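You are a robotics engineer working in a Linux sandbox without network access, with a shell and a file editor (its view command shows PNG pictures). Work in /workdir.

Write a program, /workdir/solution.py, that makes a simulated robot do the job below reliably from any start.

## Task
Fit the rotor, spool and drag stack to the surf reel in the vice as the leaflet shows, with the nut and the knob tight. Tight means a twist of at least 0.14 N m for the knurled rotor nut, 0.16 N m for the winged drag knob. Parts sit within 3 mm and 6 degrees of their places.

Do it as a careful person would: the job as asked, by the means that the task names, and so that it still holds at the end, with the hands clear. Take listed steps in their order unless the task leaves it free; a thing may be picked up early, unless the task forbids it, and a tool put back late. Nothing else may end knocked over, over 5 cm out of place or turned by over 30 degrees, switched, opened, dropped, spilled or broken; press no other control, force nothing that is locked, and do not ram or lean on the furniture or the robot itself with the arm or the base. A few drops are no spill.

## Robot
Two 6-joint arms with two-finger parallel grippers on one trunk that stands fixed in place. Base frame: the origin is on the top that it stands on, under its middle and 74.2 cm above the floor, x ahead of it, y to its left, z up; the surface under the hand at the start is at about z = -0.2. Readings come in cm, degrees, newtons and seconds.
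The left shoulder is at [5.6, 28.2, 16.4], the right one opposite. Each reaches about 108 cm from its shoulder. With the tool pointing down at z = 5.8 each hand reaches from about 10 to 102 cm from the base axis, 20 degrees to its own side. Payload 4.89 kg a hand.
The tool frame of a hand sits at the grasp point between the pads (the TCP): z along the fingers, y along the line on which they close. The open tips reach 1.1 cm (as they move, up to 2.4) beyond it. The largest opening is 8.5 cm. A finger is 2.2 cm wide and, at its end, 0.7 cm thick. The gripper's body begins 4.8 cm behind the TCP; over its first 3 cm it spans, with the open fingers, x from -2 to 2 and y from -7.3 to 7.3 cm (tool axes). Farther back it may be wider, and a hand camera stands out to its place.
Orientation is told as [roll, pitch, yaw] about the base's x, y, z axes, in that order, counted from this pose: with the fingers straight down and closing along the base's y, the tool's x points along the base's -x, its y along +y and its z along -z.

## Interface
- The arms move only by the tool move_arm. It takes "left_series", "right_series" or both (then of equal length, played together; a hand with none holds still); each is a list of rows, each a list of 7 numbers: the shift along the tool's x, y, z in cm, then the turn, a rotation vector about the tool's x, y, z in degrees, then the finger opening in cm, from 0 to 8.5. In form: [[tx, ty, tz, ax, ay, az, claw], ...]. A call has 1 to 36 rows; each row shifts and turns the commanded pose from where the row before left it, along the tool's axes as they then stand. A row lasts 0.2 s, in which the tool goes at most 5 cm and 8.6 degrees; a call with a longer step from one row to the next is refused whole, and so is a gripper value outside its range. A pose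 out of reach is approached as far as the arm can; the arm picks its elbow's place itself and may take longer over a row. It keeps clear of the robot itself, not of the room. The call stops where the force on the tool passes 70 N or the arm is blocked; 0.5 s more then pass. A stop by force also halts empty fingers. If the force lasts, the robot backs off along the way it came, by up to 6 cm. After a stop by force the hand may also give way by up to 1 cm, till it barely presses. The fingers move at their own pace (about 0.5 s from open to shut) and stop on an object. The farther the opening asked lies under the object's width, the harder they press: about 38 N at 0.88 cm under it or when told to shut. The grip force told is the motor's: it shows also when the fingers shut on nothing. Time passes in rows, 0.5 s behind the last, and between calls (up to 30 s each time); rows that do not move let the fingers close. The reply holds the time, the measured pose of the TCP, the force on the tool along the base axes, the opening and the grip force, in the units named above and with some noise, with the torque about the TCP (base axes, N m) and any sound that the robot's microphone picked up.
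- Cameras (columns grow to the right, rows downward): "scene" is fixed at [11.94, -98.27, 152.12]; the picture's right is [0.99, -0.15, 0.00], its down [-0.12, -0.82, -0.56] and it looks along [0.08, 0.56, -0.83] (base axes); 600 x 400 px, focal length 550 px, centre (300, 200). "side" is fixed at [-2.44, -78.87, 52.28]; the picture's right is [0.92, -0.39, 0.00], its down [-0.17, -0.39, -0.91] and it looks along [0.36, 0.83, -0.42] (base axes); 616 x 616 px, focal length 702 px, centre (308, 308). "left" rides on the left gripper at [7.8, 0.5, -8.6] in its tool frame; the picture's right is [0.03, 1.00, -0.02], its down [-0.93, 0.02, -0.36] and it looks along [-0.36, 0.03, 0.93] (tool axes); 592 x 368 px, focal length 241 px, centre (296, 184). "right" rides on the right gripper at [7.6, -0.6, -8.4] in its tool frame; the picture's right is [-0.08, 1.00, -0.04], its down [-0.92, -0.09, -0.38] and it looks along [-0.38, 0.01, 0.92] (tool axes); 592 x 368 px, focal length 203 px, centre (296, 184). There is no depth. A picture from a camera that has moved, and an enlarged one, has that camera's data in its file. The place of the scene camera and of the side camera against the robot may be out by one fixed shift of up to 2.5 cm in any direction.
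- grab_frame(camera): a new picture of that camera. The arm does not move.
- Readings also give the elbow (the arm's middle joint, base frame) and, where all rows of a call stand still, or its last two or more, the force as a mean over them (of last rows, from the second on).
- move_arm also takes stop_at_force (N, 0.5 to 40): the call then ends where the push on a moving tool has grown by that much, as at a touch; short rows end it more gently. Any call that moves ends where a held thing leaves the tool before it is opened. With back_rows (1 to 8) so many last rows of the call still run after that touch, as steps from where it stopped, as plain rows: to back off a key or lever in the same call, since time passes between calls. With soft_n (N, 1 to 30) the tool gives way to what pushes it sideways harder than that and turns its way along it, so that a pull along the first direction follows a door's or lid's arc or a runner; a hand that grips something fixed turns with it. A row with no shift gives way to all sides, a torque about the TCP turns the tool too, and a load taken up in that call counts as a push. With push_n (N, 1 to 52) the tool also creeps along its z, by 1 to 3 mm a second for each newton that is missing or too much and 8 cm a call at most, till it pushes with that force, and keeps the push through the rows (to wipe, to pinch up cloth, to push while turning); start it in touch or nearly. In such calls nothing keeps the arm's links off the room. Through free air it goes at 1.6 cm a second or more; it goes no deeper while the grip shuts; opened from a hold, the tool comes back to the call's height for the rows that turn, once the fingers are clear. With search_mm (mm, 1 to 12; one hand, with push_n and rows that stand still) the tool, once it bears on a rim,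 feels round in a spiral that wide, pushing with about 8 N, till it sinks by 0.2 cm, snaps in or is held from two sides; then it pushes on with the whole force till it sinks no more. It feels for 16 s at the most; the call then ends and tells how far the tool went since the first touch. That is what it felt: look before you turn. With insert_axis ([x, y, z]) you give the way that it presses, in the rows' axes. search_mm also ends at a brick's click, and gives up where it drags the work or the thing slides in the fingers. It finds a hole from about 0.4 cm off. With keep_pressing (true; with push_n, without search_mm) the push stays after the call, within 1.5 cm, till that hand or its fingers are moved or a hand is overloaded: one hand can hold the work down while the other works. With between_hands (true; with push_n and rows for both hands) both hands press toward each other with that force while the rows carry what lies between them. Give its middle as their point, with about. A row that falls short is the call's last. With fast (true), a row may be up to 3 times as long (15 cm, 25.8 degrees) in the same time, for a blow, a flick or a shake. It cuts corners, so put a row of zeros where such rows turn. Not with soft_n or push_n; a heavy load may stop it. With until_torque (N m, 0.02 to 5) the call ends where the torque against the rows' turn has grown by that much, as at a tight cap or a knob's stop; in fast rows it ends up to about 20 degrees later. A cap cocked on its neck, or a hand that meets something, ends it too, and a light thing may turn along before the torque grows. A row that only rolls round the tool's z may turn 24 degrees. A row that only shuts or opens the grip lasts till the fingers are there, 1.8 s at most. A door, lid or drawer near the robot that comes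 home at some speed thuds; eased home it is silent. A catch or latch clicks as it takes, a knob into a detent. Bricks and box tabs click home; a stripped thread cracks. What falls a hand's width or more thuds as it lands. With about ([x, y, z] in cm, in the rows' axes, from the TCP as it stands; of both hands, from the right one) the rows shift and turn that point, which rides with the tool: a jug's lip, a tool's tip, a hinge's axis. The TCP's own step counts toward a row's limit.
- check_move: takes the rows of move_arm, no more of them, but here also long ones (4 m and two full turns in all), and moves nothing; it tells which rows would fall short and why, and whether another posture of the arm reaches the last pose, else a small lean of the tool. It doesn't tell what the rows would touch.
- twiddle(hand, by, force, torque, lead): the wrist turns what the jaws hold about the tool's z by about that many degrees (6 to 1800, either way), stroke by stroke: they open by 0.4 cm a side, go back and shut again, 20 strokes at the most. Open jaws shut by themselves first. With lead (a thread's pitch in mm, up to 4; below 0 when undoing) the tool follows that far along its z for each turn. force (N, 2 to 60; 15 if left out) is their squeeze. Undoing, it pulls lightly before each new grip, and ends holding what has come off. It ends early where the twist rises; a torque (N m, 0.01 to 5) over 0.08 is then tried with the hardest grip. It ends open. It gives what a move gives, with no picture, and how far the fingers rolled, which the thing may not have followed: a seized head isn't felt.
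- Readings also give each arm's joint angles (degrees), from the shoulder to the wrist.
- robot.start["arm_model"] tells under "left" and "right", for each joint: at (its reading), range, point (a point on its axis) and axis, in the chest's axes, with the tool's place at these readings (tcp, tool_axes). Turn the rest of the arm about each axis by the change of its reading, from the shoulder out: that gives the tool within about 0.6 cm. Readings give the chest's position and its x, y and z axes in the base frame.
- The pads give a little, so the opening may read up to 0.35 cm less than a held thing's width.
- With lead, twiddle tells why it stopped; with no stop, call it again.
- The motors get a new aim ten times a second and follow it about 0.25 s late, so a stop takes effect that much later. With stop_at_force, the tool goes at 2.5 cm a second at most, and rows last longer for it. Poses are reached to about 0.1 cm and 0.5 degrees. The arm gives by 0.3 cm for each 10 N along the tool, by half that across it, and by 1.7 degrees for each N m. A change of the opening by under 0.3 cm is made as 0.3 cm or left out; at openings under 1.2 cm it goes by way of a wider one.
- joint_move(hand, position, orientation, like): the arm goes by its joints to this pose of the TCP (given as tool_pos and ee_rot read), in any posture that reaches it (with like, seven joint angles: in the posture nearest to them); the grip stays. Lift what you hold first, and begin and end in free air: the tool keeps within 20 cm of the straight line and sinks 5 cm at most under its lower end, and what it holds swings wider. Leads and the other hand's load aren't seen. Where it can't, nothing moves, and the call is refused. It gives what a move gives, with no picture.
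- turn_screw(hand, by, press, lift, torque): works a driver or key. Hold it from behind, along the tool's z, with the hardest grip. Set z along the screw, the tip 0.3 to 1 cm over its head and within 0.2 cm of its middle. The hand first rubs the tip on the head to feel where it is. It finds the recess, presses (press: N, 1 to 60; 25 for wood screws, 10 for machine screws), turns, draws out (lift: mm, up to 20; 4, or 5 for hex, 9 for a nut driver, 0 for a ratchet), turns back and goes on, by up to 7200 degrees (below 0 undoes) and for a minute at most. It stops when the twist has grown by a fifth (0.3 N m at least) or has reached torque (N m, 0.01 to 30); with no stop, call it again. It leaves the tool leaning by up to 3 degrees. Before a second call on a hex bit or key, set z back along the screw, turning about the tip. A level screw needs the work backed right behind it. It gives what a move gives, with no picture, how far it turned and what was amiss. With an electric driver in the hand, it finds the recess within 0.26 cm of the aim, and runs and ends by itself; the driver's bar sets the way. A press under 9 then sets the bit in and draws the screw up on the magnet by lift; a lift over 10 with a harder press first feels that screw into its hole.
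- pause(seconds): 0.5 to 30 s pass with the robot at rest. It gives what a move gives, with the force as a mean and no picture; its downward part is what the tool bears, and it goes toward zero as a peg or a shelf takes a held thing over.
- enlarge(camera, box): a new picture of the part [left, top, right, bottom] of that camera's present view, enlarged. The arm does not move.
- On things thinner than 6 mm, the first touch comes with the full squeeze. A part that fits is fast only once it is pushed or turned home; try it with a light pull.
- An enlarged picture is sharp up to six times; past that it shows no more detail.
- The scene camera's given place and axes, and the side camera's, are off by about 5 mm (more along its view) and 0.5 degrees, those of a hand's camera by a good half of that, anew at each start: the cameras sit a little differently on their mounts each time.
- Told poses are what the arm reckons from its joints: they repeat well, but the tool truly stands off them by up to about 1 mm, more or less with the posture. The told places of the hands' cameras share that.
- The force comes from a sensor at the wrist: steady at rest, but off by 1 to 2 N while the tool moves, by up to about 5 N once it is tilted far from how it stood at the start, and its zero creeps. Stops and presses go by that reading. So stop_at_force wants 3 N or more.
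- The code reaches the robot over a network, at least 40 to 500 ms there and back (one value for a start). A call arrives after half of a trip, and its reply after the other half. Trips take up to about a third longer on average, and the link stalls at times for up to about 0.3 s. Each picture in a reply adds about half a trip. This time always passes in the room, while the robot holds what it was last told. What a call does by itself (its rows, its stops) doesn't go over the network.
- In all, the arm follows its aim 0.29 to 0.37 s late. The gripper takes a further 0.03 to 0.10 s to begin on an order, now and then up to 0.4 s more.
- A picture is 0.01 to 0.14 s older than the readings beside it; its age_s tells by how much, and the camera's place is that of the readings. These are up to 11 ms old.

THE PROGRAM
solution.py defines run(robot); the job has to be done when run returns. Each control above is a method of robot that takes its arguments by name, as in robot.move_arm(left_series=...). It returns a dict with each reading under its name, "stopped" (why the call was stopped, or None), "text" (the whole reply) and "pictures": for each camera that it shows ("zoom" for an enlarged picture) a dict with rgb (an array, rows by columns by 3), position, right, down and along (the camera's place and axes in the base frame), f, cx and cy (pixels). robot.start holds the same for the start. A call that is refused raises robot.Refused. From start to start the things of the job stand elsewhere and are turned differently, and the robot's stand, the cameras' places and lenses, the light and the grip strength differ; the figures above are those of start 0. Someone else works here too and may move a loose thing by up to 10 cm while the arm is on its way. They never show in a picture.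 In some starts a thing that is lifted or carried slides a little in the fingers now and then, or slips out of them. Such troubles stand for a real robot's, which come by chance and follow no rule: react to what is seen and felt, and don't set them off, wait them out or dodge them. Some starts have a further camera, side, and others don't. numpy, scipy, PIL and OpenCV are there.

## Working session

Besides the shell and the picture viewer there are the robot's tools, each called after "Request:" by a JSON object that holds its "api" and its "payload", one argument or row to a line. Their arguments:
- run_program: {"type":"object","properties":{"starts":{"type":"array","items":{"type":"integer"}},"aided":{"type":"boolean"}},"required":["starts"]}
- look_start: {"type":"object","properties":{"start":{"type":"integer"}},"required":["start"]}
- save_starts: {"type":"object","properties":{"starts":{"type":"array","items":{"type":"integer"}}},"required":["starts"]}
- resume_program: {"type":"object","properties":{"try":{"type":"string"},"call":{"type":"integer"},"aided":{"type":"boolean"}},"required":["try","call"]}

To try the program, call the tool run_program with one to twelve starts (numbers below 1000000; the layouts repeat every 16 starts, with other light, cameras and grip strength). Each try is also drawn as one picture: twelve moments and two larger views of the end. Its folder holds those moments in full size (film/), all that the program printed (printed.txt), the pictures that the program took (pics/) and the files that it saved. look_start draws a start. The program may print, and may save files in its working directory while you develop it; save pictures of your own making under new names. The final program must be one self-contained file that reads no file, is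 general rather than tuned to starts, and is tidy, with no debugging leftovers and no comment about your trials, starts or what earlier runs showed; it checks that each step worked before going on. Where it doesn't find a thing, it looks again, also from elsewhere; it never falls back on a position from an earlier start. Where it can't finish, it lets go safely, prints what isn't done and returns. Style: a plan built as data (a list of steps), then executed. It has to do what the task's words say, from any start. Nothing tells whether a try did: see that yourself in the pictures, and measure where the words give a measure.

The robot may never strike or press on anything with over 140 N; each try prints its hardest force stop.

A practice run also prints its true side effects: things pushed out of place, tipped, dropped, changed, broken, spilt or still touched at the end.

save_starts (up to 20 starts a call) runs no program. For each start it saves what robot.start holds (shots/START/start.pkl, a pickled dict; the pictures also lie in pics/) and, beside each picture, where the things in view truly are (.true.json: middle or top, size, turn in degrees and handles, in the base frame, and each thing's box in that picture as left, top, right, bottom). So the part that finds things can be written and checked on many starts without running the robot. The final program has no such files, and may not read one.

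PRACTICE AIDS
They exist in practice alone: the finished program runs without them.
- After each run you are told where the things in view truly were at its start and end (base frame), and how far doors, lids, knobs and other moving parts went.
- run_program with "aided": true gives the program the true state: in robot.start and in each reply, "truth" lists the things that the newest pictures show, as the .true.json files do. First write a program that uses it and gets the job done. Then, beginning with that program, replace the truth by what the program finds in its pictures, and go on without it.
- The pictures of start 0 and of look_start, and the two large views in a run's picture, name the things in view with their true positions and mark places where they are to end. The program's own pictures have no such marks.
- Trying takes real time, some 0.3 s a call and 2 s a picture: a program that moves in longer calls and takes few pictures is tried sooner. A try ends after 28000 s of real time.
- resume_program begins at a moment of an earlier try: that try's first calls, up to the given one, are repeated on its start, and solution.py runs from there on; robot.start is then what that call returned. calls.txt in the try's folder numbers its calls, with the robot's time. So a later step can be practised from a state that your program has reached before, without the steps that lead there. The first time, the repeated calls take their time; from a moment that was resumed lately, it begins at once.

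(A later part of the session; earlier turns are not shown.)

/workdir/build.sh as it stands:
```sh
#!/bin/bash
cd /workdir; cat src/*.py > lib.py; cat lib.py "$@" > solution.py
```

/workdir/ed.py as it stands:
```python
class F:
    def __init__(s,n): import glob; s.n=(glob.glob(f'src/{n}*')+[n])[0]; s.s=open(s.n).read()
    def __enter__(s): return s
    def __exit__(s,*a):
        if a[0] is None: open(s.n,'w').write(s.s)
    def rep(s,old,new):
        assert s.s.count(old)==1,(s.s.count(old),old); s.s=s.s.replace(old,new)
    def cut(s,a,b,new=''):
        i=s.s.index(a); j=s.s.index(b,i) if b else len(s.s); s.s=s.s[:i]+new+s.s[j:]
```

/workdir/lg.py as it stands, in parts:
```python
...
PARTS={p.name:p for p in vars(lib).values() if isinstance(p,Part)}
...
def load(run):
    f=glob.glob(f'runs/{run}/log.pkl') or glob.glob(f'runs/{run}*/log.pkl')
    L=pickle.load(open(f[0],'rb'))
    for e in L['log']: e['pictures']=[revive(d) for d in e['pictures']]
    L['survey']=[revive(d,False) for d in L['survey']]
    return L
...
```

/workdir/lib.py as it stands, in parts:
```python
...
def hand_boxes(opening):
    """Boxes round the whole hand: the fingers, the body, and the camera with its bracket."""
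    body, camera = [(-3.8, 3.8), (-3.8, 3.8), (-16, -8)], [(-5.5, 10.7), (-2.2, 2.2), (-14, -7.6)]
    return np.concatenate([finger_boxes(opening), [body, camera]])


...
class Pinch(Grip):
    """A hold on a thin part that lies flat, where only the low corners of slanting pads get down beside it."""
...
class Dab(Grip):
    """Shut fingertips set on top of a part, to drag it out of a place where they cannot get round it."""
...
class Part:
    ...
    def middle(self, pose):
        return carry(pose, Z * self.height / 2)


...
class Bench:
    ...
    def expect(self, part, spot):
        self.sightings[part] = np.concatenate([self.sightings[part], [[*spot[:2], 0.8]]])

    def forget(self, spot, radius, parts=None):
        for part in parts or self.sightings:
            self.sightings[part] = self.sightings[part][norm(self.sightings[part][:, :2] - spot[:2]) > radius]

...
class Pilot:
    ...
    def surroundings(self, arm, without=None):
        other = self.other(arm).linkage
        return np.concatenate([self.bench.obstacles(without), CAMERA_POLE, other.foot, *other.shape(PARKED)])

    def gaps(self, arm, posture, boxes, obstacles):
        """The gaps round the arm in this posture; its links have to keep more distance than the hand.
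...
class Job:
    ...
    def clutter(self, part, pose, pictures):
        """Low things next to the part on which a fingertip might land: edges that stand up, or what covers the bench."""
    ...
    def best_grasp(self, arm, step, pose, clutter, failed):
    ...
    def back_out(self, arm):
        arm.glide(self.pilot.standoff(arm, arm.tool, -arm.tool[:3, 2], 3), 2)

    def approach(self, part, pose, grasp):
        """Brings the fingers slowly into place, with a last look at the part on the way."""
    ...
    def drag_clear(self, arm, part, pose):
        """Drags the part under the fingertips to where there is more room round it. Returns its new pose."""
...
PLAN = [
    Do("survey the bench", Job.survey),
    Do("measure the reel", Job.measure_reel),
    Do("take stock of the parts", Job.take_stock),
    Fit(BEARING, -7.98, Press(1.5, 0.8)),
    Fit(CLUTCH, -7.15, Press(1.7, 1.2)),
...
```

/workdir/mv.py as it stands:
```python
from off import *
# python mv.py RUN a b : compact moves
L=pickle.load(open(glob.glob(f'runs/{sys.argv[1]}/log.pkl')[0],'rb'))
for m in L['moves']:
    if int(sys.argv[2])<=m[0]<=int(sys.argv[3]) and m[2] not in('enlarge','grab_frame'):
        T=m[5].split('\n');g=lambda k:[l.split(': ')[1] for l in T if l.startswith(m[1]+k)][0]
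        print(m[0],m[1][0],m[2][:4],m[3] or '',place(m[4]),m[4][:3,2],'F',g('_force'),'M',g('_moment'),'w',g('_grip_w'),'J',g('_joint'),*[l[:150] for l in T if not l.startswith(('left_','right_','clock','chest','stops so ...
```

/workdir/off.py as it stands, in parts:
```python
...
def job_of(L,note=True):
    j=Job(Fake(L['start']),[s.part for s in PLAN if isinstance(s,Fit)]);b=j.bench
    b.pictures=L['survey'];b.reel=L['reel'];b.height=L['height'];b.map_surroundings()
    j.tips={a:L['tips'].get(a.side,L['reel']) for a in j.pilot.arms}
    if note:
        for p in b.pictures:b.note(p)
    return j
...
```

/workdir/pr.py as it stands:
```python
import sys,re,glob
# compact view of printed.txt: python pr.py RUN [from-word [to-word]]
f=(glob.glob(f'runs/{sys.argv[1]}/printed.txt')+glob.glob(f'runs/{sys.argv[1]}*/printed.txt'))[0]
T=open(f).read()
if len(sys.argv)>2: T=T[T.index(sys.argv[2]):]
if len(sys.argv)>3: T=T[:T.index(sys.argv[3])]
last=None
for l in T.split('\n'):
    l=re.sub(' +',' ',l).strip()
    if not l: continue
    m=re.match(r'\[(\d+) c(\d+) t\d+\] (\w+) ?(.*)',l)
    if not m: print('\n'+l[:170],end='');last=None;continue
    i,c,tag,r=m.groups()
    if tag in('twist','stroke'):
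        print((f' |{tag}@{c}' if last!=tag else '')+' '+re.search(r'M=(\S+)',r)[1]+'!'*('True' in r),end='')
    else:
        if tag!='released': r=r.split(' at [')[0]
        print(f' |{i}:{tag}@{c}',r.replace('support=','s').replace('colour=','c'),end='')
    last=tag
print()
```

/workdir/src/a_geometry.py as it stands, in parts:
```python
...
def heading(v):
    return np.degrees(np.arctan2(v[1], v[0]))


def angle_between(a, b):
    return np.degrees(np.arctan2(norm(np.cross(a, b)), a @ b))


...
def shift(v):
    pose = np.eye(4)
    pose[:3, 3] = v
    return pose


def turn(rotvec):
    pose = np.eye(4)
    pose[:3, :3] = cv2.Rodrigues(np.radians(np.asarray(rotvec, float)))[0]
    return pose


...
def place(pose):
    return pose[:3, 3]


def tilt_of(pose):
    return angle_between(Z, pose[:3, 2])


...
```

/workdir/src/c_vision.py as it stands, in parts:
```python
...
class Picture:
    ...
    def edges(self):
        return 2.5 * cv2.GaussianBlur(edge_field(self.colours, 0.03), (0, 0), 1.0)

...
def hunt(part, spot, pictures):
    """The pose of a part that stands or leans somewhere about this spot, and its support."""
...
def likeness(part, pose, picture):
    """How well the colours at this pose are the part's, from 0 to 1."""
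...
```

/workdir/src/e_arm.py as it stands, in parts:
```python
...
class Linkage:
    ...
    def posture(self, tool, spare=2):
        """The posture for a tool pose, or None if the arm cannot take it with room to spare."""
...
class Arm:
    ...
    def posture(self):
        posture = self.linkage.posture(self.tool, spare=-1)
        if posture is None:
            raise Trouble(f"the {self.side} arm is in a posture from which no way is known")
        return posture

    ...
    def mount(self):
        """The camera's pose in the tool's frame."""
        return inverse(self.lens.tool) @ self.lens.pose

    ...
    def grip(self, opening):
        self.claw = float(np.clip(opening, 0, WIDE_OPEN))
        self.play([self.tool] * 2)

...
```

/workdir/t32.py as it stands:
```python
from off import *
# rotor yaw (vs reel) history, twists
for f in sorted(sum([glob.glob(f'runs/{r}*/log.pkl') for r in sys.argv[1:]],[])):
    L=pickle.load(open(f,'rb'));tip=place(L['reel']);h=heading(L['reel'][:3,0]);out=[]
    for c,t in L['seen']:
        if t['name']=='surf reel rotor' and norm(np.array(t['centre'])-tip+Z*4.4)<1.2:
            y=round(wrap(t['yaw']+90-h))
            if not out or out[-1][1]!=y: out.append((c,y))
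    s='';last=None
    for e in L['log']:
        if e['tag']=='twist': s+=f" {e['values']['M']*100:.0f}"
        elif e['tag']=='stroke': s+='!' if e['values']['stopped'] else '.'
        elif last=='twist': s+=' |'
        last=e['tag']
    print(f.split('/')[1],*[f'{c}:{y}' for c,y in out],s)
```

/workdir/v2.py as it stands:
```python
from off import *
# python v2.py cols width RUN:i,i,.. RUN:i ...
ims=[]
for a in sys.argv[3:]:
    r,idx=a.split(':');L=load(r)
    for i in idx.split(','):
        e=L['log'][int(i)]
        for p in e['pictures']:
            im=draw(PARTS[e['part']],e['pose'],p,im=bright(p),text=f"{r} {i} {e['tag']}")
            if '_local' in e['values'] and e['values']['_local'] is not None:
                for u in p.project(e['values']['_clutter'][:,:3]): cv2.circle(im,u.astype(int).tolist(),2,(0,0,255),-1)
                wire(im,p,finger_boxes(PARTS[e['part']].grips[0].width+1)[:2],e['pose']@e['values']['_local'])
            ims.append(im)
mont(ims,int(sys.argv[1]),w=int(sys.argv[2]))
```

```bash
cd /workdir && python - <<'E'
from ed import F
with F('d') as f: f.rep("part.edges[0].points[0, 0]","part.bands[0].outer")
with F('g') as f:
    f.rep('''            self.bench.forget(place(pose), 1.6, [part])
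            self.approach(''','''            self.approach(''')
    f.rep('''                self.bench.expect(part, place(self.drag_clear(grasp.arm, part, pose)))
''','''                self.drag_clear(grasp.arm, part, pose)
''')
    f.rep('''            print(f"Looking again: {loss}.")
''','''            print(f"Looking again: {loss}.")
            self.bench.forget(place(pose), 1.6, [part])
''')
    f.rep('''        pose = shift((place(arm.tool) - start) * [1, 1, 0]) @ pose
        self.back_out(arm)
        return pose
''','''        self.bench.forget(place(pose), 1.6, [part])
        self.bench.expect(part, place(pose) + place(arm.tool) - start)
        self.back_out(arm)
''')
    f.rep(" more room round it. Returns its new pose."," more room round it.")
E
./build.sh; cat > t33.py <<'E'
from off import *
import time
# python t33.py RUN:idx ... : grasp choice at logged inspections
ims=[]
for a in sys.argv[1:]:
  r,ii=a.split(':');L=load(r)
  for i in ii.split(','):
    j=job_of(L);e=L['log'][int(i)] if i.isdigit() else [e for e in L['log'] if e['tag']=='inspect' and i in e['part']][0]
    part=PARTS[e['part']];k=[n for n,s in enumerate(PLAN) if isinstance(s,Fit) and s.part is part][0]
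    for s in PLAN[:k]:
        if isinstance(s,Fit): j.bench.mount(s.part,L['reel']@shift(Z*s.seat))
    pose,sup=hunt(part,np.r_[place(e['pose'])[:2]+.3,L['height']+.8],e['pictures'])
    col=np.mean([likeness(part,pose,p) for p in e['pictures']])
    if part.radius*np.radians(tilt_of(pose))<.2: pose=shift(part.middle(pose)-Z*part.height/2)@turn(Z*heading(pose[:3,0]))
    cl=j.clutter(part,pose,e['pictures']);print(r,i,part.name,round(sup,2),round(col,2))
    if sup<.6: continue
    for arm in j.tips:
        t=time.time();g=j.best_grasp(arm,PLAN[k],pose,cl,[])
        if g.grip is None: print('  ',arm.side,'none',round(time.time()-t));continue
        tool=pose@g.local;sw=hand_boxes(g.opening);sw[:,2,0]-=8
        print('  ',arm.side,type(g.grip).__name__,g.grip.width,g.grip.aside,f'open {g.opening} cost {g.cost:.1f} tilt {angle_between(-Z,g.local[:3,2]):.0f}',j.pilot.gaps(arm,arm.linkage.posture(tool),sw,j.pilot.surroundings(arm,place(pose))),round(time.time()-t),'s')
E
python t33.py 023_start46:130,133,153 023_start38:130 019_start2:roller 019_start0:roller 023_start32:122
```

```text
023_start46 130 winged drag knob 0.87 0.63
   left Dab 0 [-0.   -0.45] open 0 cost 6.2 tilt 50 [-0.85  0.66  4.    4.    1.57  3.  ] 5 s
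   right Dab 0 [-0.45  0.  ] open 0 cost 6.0 tilt 58 [-0.86  0.78  4.    3.63  2.08  3.  ] 5 s
023_start46 133 winged drag knob 0.55 0.19
023_start46 153 winged drag knob 0.69 0.52
   left Grip 0.98 (-1.6, 0) open 1.48 cost 10.7 tilt 30 [-2.12 -0.33  4.    4.    4.    3.  ] 6 s
   right Grip 0.98 (-1.6, 0) open 1.98 cost 8.9 tilt 40 [-2.2  -0.29  4.    4.    4.    3.  ] 6 s
023_start38 130 winged drag knob 0.85 0.84
   left Grip 0.98 (0, 0) open 1.98 cost 1.6 tilt 40 [-2.13  4.    4.    4.    0.81  3.  ] 1 s
   right Grip 3.7 (0, 0) open 4.7 cost 3.5 tilt 30 [-1.93  1.28  4.    4.    0.68  3.  ] 2 s
019_start2 roller roller clutch 0.98 0.96
   left Grip 2.72 (0, 0) open 3.22 cost 5.4 tilt 50 [-2.79  0.09  4.    4.    4.    3.  ] 4 s
   right Grip 2.72 (0, 0) open 3.22 cost 5.4 tilt 50 [-2.79  0.09  4.    4.    4.    3.  ] 4 s
019_start0 roller roller clutch 0.93 0.99
   left Grip 2.72 (0, 0) open 3.72 cost 1.9 tilt 30 [-2.75  0.64  4.    4.    4.    3.  ] 2 s
   right Grip 2.72 (0, 0) open 3.72 cost 1.9 tilt 30 [-2.75  0.64  4.    4.    4.    3.  ] 2 s
023_start32 122 carbon drag disc 0.9 0.99
   left Pinch 3.28 (0, 0) open 4.279999999999999 cost 2.8 tilt 30 [-2.79  1.88  4.    4.    4.    3.  ] 0 s
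   right Pinch 3.28 (0, 0) open 4.279999999999999 cost 2.8 tilt 30 [-2.79  1.88  4.    4.    4.    3.  ] 0 s
```

```bash
cd /workdir && python - <<'E'
from ed import F
with F('f') as f: f.rep("return 3 * max(1.2 - gap, 0) ** 2 + 0.1 * max(2.5 - gap, 0)","return 20 * max(0.1 - gap, 0) + 3 * max(1.2 - gap, 0) ** 2 + 0.1 * max(2.5 - gap, 0)")
E
python mkres.py 023_start46 17 && ./build.sh x_resume.py x_trace.py; grep -B1 "Done: fit the pressure" runs/023_start{46,38}/printed.txt | cut -c1-80; tail -3 runs/022_start40/calls.txt
```

```text
runs/023_start46/printed.txt-  [129 c525 t1038] pressed excess=-0.08 F=[-0.9  1.
runs/023_start46/printed.txt:Done: fit the pressure plate.
--
runs/023_start38/printed.txt-  [129 c531 t981] pressed excess=-0.03 F=[ 0.1 -0.9
runs/023_start38/printed.txt:Done: fit the pressure plate.
348 653.8 s move_arm
349 655.0 s pause
350 656.4 s move_arm
```

Request:
{"api": "resume_program", "payload": {
  "try": "023_start46",
  "call": 527,
  "aided": true
}}

```text
start 46: the program ran to its end; ended at 1466 s after 174 calls; force stops 0; side effects: none; picture: runs/030_start46/film.png
truly, at the start (base frame, cm): pinion bearing middle [20.5, -10.2, 0.4], turned 25.0 degrees; roller clutch middle [12.9, -8.7, 0.0], turned 22.0 degrees; clutch hood middle [41.5, -14.5, 0.1], turned 12.0 degrees; surf reel rotor middle [2.9, -19.7, 2.1], turned -83.0 degrees; click wheel middle [29.1, 25.1, 0.4], turned 25.0 degrees; surf reel spool middle [40.3, -25.0, 2.0], turned 132.0 degrees; carbon drag disc middle [36.1, 14.8, 0.9], turned -71.0 degrees; steel drag disc middle [42.3, 22.2, 0.9], turned -74.0 degrees; carbon drag disc middle [35.4, 21.5, 0.9], turned -81.0 degrees; bronze drag disc middle [43.0, 15.5, 0.9], turned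 -93.0 degrees; carbon drag disc middle [34.7, 28.2, 0.9], turned 99.0 degrees; pressure plate middle [41.8, 28.8, 1.1], turned -70.0 degrees; knurled rotor nut middle [16.4, 4.7, -0.1], turned 176.0 degrees; winged drag knob middle [23.6, 2.2, 0.4], turned 171.0 degrees; leaflet middle [57.4, 1.7, 12.5], turned -93.0 degrees; white parts board middle [35.7, 21.5, 0.2], turned -85.0 degrees
truly, at the end (base frame, cm): pinion bearing middle [27.3, -0.6, 8.2], turned 22.0 degrees; roller clutch middle [27.4, -0.6, 9.4], turned 37.0 degrees; clutch hood middle [27.3, -0.6, 9.1], turned 138.0 degrees; surf reel rotor middle [28.1, -0.6, 11.4], turned -95.0 degrees; click wheel middle [27.4, -0.6, 12.4], turned -87.0 degrees; surf reel spool middle [27.4, -0.6, 12.8], turned 121.0 degrees; carbon drag disc middle [27.4, -0.6, 13.3], turned -74.0 degrees; steel drag disc middle [27.4, -0.6, 13.4], turned -180.0 degrees; carbon drag disc middle [27.4, -0.6, 13.9], turned -53.0 degrees; bronze drag disc middle [27.4, -0.6, 13.7], turned -98.0 degrees; carbon drag disc middle [27.4, -0.6, 13.6], turned 95.0 degrees; pressure plate middle [27.4, -0.6, 14.3], turned 144.0 degrees; knurled rotor nut middle [27.3, -0.6, 11.3], turned -122.0 degrees; winged drag knob middle [27.3, -0.6, 15.8], turned -178.0 degrees
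```

```bash
cd /workdir && python pr.py $(ls runs | tail -1) | cut -c1-900
```

```text
 |0:inspect@4 s0.84 c0.62 foot=-0.11 |1:grasp@4 cost=6.2 side=left tilt=50.0 kind=Dab |2:hover@11 s0.41 c0.0 d=[-0.05 0.05 -0.01]
Trying again: the fingers met something beside the winged drag knob. |3:inspect@21 s0.85 c0.6 foot=-0.04 |4:inspect@26 s0.88 c0.8 foot=-0.13 |5:grasp@26 cost=5.96 side=right tilt=58.0 kind=Dab |6:hover@32 s0.86 c0.0 d=[-0.04 -0.01 0.04] |7:dragged@36 way=[-3.46 -2. 0. ] went=[-3.5 -1.96 0.02] F=[1.9 0.9 3.1] |8:inspect@45 s0.86 c0.82 foot=0.01 |9:inspect@50 s0.84 c0.6 foot=-0.06 |10:grasp@50 cost=1.79 side=left tilt=30.0 kind=Grip |11:hover@56 s0.92 c0.81 d=[-0.03 -0.05 0.03] |12:gripped@58 w=4.22 F=[1.4 0. 0.7] g=28.7 |13:held@63 s0.89 c0.79 d=[-0.03 0.04 -0.05] r=[0.35 0.51 0.26] |14:down@67 hit=False foot=-0.62 F=[-0.7 -0.4 0.1] |15:down@68 foot=-0.62 F=[-2.2 -1.1 3.2] |16:pressed@73 excess=-0.04 F=[0.3 0.2 1.2]
Done: fit the winged drag knob. |stroke@81 0.05 0.05 0.05 0.05 0.06 0.05 0.05 0.06 0.05 0.05 0.05 0.05 -0.22! |twist@164 0.23 0.28 |32:pressed@171 excess=-0.01 F=[0.3 0.2 1.1]
Done: tighten the winged drag knob.
Done: take the hands away.
real 360 s, cpu 45 s
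```

```bash
cd /workdir && python mv.py 030_start46 9 13 | cut -c1-230; python - <<'E'
from off import *
L=load('030_start46');e=L['log'][1];t=e['pose']@e['values']['_local'];print(place(t),place(e['pose']),t[:3,0])
E
python v2.py 3 480 030_start46:2,6,11
```

```text
9 l move  [22.08  2.65  4.26] [ 0.66 -0.38 -0.65] F [1.7, 0.0, 0.8] M [0.09, 0.21, -0.02] w 0.0 J [63.6, 33.3, 0.0, 151.7, 229.6, 115.1, -156.7]
10 l move  [22.07  2.65  4.37] [ 0.67 -0.37 -0.65] F [1.6, 0.2, 0.8] M [0.07, 0.18, -0.04] w 0.0 J [63.9, 32.9, 0.0, 151.6, 228.7, 115.7, -156.1]
12 l move {'stop_at_force': 4.5} [22.47  2.37  3.9 ] [ 0.67 -0.38 -0.64] F [2.3, 0.0, 1.3] M [0.06, 0.19, -0.05] w 0.0 J [63.7, 35.0, 0.0, 150.9, 230.8, 115.9, -156.7] stopped in row 4 (left hand): the force on the tool changed by
13 l move  [18.4   4.71  7.73] [ 0.67 -0.38 -0.64] F [2.3, 0.3, 0.1] M [0.03, 0.17, -0.09] w 0.0 J [69.8, 23.0, 0.0, 155.3, 221.0, 120.2, -151.7]
[22.64  2.31  3.71] [23.76  2.16 -0.9 ] [ 0.56 -0.32  0.77]
```

View /workdir/m.png

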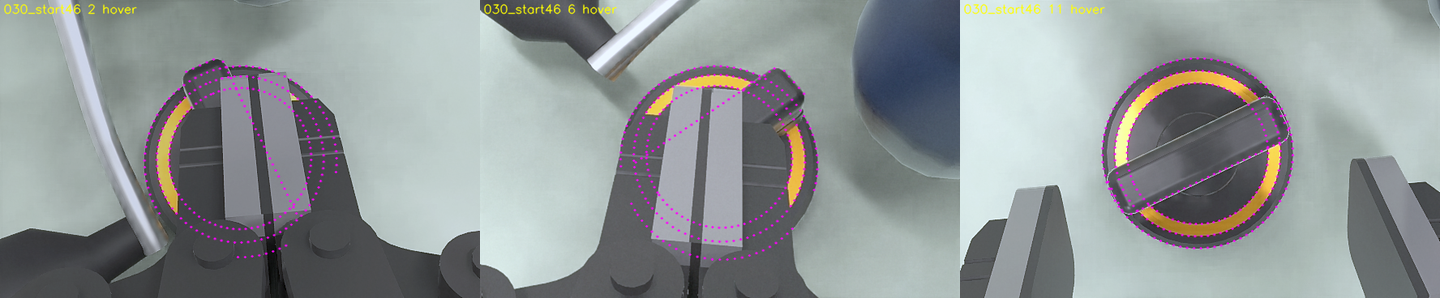

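```bash
cd /workdir && python - <<'E'
from ed import F
with F('b2') as f:
    f.rep("Dab(0, self.height, self.height, aside","Dab(0, self.height + .35, aside")
    f.rep("Pinch(3.28, .1, .1, demerit=2)","Pinch(3.28, .2, demerit=2)")
    f.rep("    high: float\n    yaws","    high: float = np.inf\n    yaws")
E
python mkres.py 023_start32 15 16 && ./build.sh x_resume.py x_trace.py
```

```text
(no output)
```

Request:
{"api": "resume_program", "payload": {
  "try": "023_start32",
  "call": 500,
  "aided": true
}}

```text
start 32: the program ran to its end; ended at 1094 s after 56 calls; force stops 0; side effects: none; picture: runs/031_start32/film.png
truly, at the start (base frame, cm): pinion bearing middle [23.6, -10.8, 0.5], turned -33.0 degrees; roller clutch middle [33.2, -3.6, 0.1], turned -152.0 degrees; clutch hood middle [37.7, -36.6, 0.2], turned -1.0 degrees; surf reel rotor middle [39.2, -17.2, 3.0], turned 160.0 degrees; click wheel middle [43.8, 10.5, -0.3], turned 13.0 degrees; surf reel spool middle [25.3, -20.1, 2.3], turned -43.0 degrees; carbon drag disc middle [29.8, 13.8, 1.0], turned -92.0 degrees; steel drag disc middle [28.2, 20.2, 1.0], turned 109.0 degrees; carbon drag disc middle [35.1, 21.8, 1.0], turned -87.0 degrees; bronze drag disc middle [26.7, 26.8, 1.0], turned 98.0 degrees; carbon drag disc middle [36.6, 15.3, 1.0], turned 118.0 degrees; pressure plate middle [33.6, 28.4, 1.2], turned -63.0 degrees; knurled rotor nut middle [26.6, -4.6, 0.0], turned 18.0 degrees; winged drag knob middle [36.9, 38.9, 0.4], turned -111.0 degrees; leaflet middle [60.1, 1.0, 12.6], turned -81.0 degrees; white parts board middle [31.6, -20.3, 0.1], turned -85.0 degrees
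truly, at the end (base frame, cm): surf reel rotor middle [29.6, -0.3, 11.5], turned -82.0 degrees; surf reel spool middle [28.8, -0.4, 12.9], turned 133.0 degrees; bronze drag disc middle [28.8, -0.4, 13.8], turned -112.0 degrees; carbon drag disc middle [28.8, -0.4, 14.0], turned 56.0 degrees; pressure plate middle [28.8, -0.4, 14.3], turned -167.0 degrees; winged drag knob middle [36.9, 38.9, 0.4], turned -111.0 degrees; white parts board middle [31.6, -20.3, 0.1], turned -85.0 degrees; white parts board middle [28.6, 20.3, 0.3], turned -77.0 degrees; leaflet middle [60.1, 1.0, 12.6], turned -81.0 degrees
```

```bash
cd /workdir && python pr.py $(ls runs | tail -1) | cut -c1-900; python mkres.py 022_start40 8 8 && cat > x13.py <<'E'


THREAD_LENGTH = 0
E
./build.sh x_resume.py x13.py x_trace.py
```

```text
 |0:inspect@7 s0.96 c0.99 foot=0.08 |1:grasp@7 cost=2.82 side=left tilt=30.0 kind=Pinch |2:hover@13 s0.96 c0.99 d=[-0.02 -0.04 0.02] |3:gripped@17 w=3.2 F=[-1.5 -0.3 5.7] g=17.7 |4:held@22 s0.8 c0.99 d=[ 0.02 -0.06 0.03] r=[0.42 0.78 1.22] |5:down@24 hit=False foot=-0.74 F=[-0.8 -0.5 2.9] |6:down@25 foot=-0.74 F=[-0.6 -0.3 2.4] |7:seated@28 s0.92 c0.99
Done: fit the carbon drag disc. |8:inspect@32 s0.99 c0.99 foot=1.66 |9:grasp@32 cost=0.01 side=left tilt=0.0 kind=Grip |10:hover@38 s0.92 c0.99 d=[-0.02 0.01 -0.04] |11:gripped@40 w=3.28 F=[ 0.2 -0.5 1. ] g=31.0 |12:held@45 s0.91 c0.99 d=[ 0.06 -0.01 0.02] r=[0.4 0.07 0.03] |13:down@49 hit=True foot=-0.62 F=[ 0. -0.5 1.6] |14:pressed@54 excess=-0.1 F=[-1. 0.3 8. ]
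Done: fit the pressure plate.
real 113 s, cpu 4 s
```

Request:
{"api": "resume_program", "payload": {
  "try": "022_start40",
  "call": 253,
  "aided": true
}}

```text
start 40: the program ran to its end; ended at 755 s after 157 calls; force stops 0; side effects: none; picture: runs/032_start40/film.png
truly, at the start (base frame, cm): pinion bearing middle [33.7, -6.4, 0.7], turned 53.0 degrees; roller clutch middle [13.9, -0.7, 0.3], turned 101.0 degrees; clutch hood middle [39.0, -7.2, 1.2], turned -157.0 degrees; surf reel rotor middle [16.8, -19.3, 2.4], turned -152.0 degrees; click wheel middle [35.8, 7.4, 0.4], turned -15.0 degrees; surf reel spool middle [29.4, -26.8, 2.2], turned 14.0 degrees; carbon drag disc middle [30.2, 13.8, 1.2], turned -65.0 degrees; steel drag disc middle [29.5, 20.4, 1.2], turned -62.0 degrees; carbon drag disc middle [37.1, 14.5, 1.2], turned 103.0 degrees; bronze drag disc middle [36.6, 21.1, 1.2], turned -81.0 degrees; carbon drag disc middle [28.9, 27.2, 1.2], turned -90.0 degrees; pressure plate middle [35.8, 27.8, 1.4], turned -110.0 degrees; knurled rotor nut middle [24.2, 0.5, 0.2], turned -137.0 degrees; winged drag knob middle [22.3, 41.0, 0.6], turned -124.0 degrees; leaflet middle [60.3, 3.5, 12.8], turned -77.0 degrees; white parts board middle [29.9, 20.5, 0.5], turned -84.0 degrees
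truly, at the end (base frame, cm): pinion bearing middle [28.9, 0.8, 8.5], turned -6.0 degrees; roller clutch middle [29.0, 0.8, 9.7], turned 97.0 degrees; clutch hood middle [29.0, 0.8, 9.4], turned -130.0 degrees; surf reel rotor middle [29.6, 1.0, 11.7], turned -79.0 degrees; click wheel middle [35.8, 7.4, 0.4], turned -15.0 degrees; surf reel spool middle [29.4, -26.8, 2.2], turned 14.0 degrees; carbon drag disc middle [30.2, 13.8, 1.2], turned -65.0 degrees; steel drag disc middle [29.5, 20.4, 1.2], turned -62.0 degrees; carbon drag disc middle [37.1, 14.5, 1.2], turned 103.0 degrees; bronze drag disc middle [36.6, 21.1, 1.2], turned -81.0 degrees; carbon drag disc middle [28.9, 27.2, 1.2], turned -90.0 degrees; pressure plate middle [35.8, 27.8, 1.4], turned -110.0 degrees; knurled rotor nut middle [28.9, 0.8, 11.6], turned -162.0 degrees; winged drag knob middle [22.3, 41.0, 0.6], turned -124.0 degrees; white parts board middle [29.9, 20.5, 0.5], turned -84.0 degrees; white parts board middle [39.2, -15.7, 0.3], turned -93.0 degrees
```

```bash
cd /workdir && python pr.py $(ls runs | tail -1) | cut -c1-1500; python t32.py $(ls runs | tail -1)
```

```text
 |stroke@7 0.03 0.02 0.01 0.03 0.03 0.03 0.03 0.03 0.03 0.03 0.02 0.02 -0.15! |twist@96 0.17 0.22 0.22 0.26 |17:pressed@107 excess=-0.06 F=[-0.1 -0.7 1.7] |18:aligned@112 s0.67 error=-28.98 |19:turned@116 F=[ 2.5 -3.4 1.8] M=[-0.14 -0.12 0.06] w=0.88 stopped=None |20:aligned@122 s0.68 error=-0.25 |stroke@129 -0.21! |twist@134 0.22 0.14 0.22 0.15 0.16 0.2 0.28 |29:pressed@151 excess=-0.05 F=[ 0. -1. 1.3] |30:aligned@156 s0.7 error=-0.42
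Done: tighten the knurled rotor nut.
real 236 s, cpu 3 s
032_start40 91:-28 120:0 ............! 17 22 22 26 |! 22 14 22 15 16 20 28 |
```

```bash
cd /workdir && ./build.sh x_trace.py && cp -r src old/src_033
```

```text
(no output)
```

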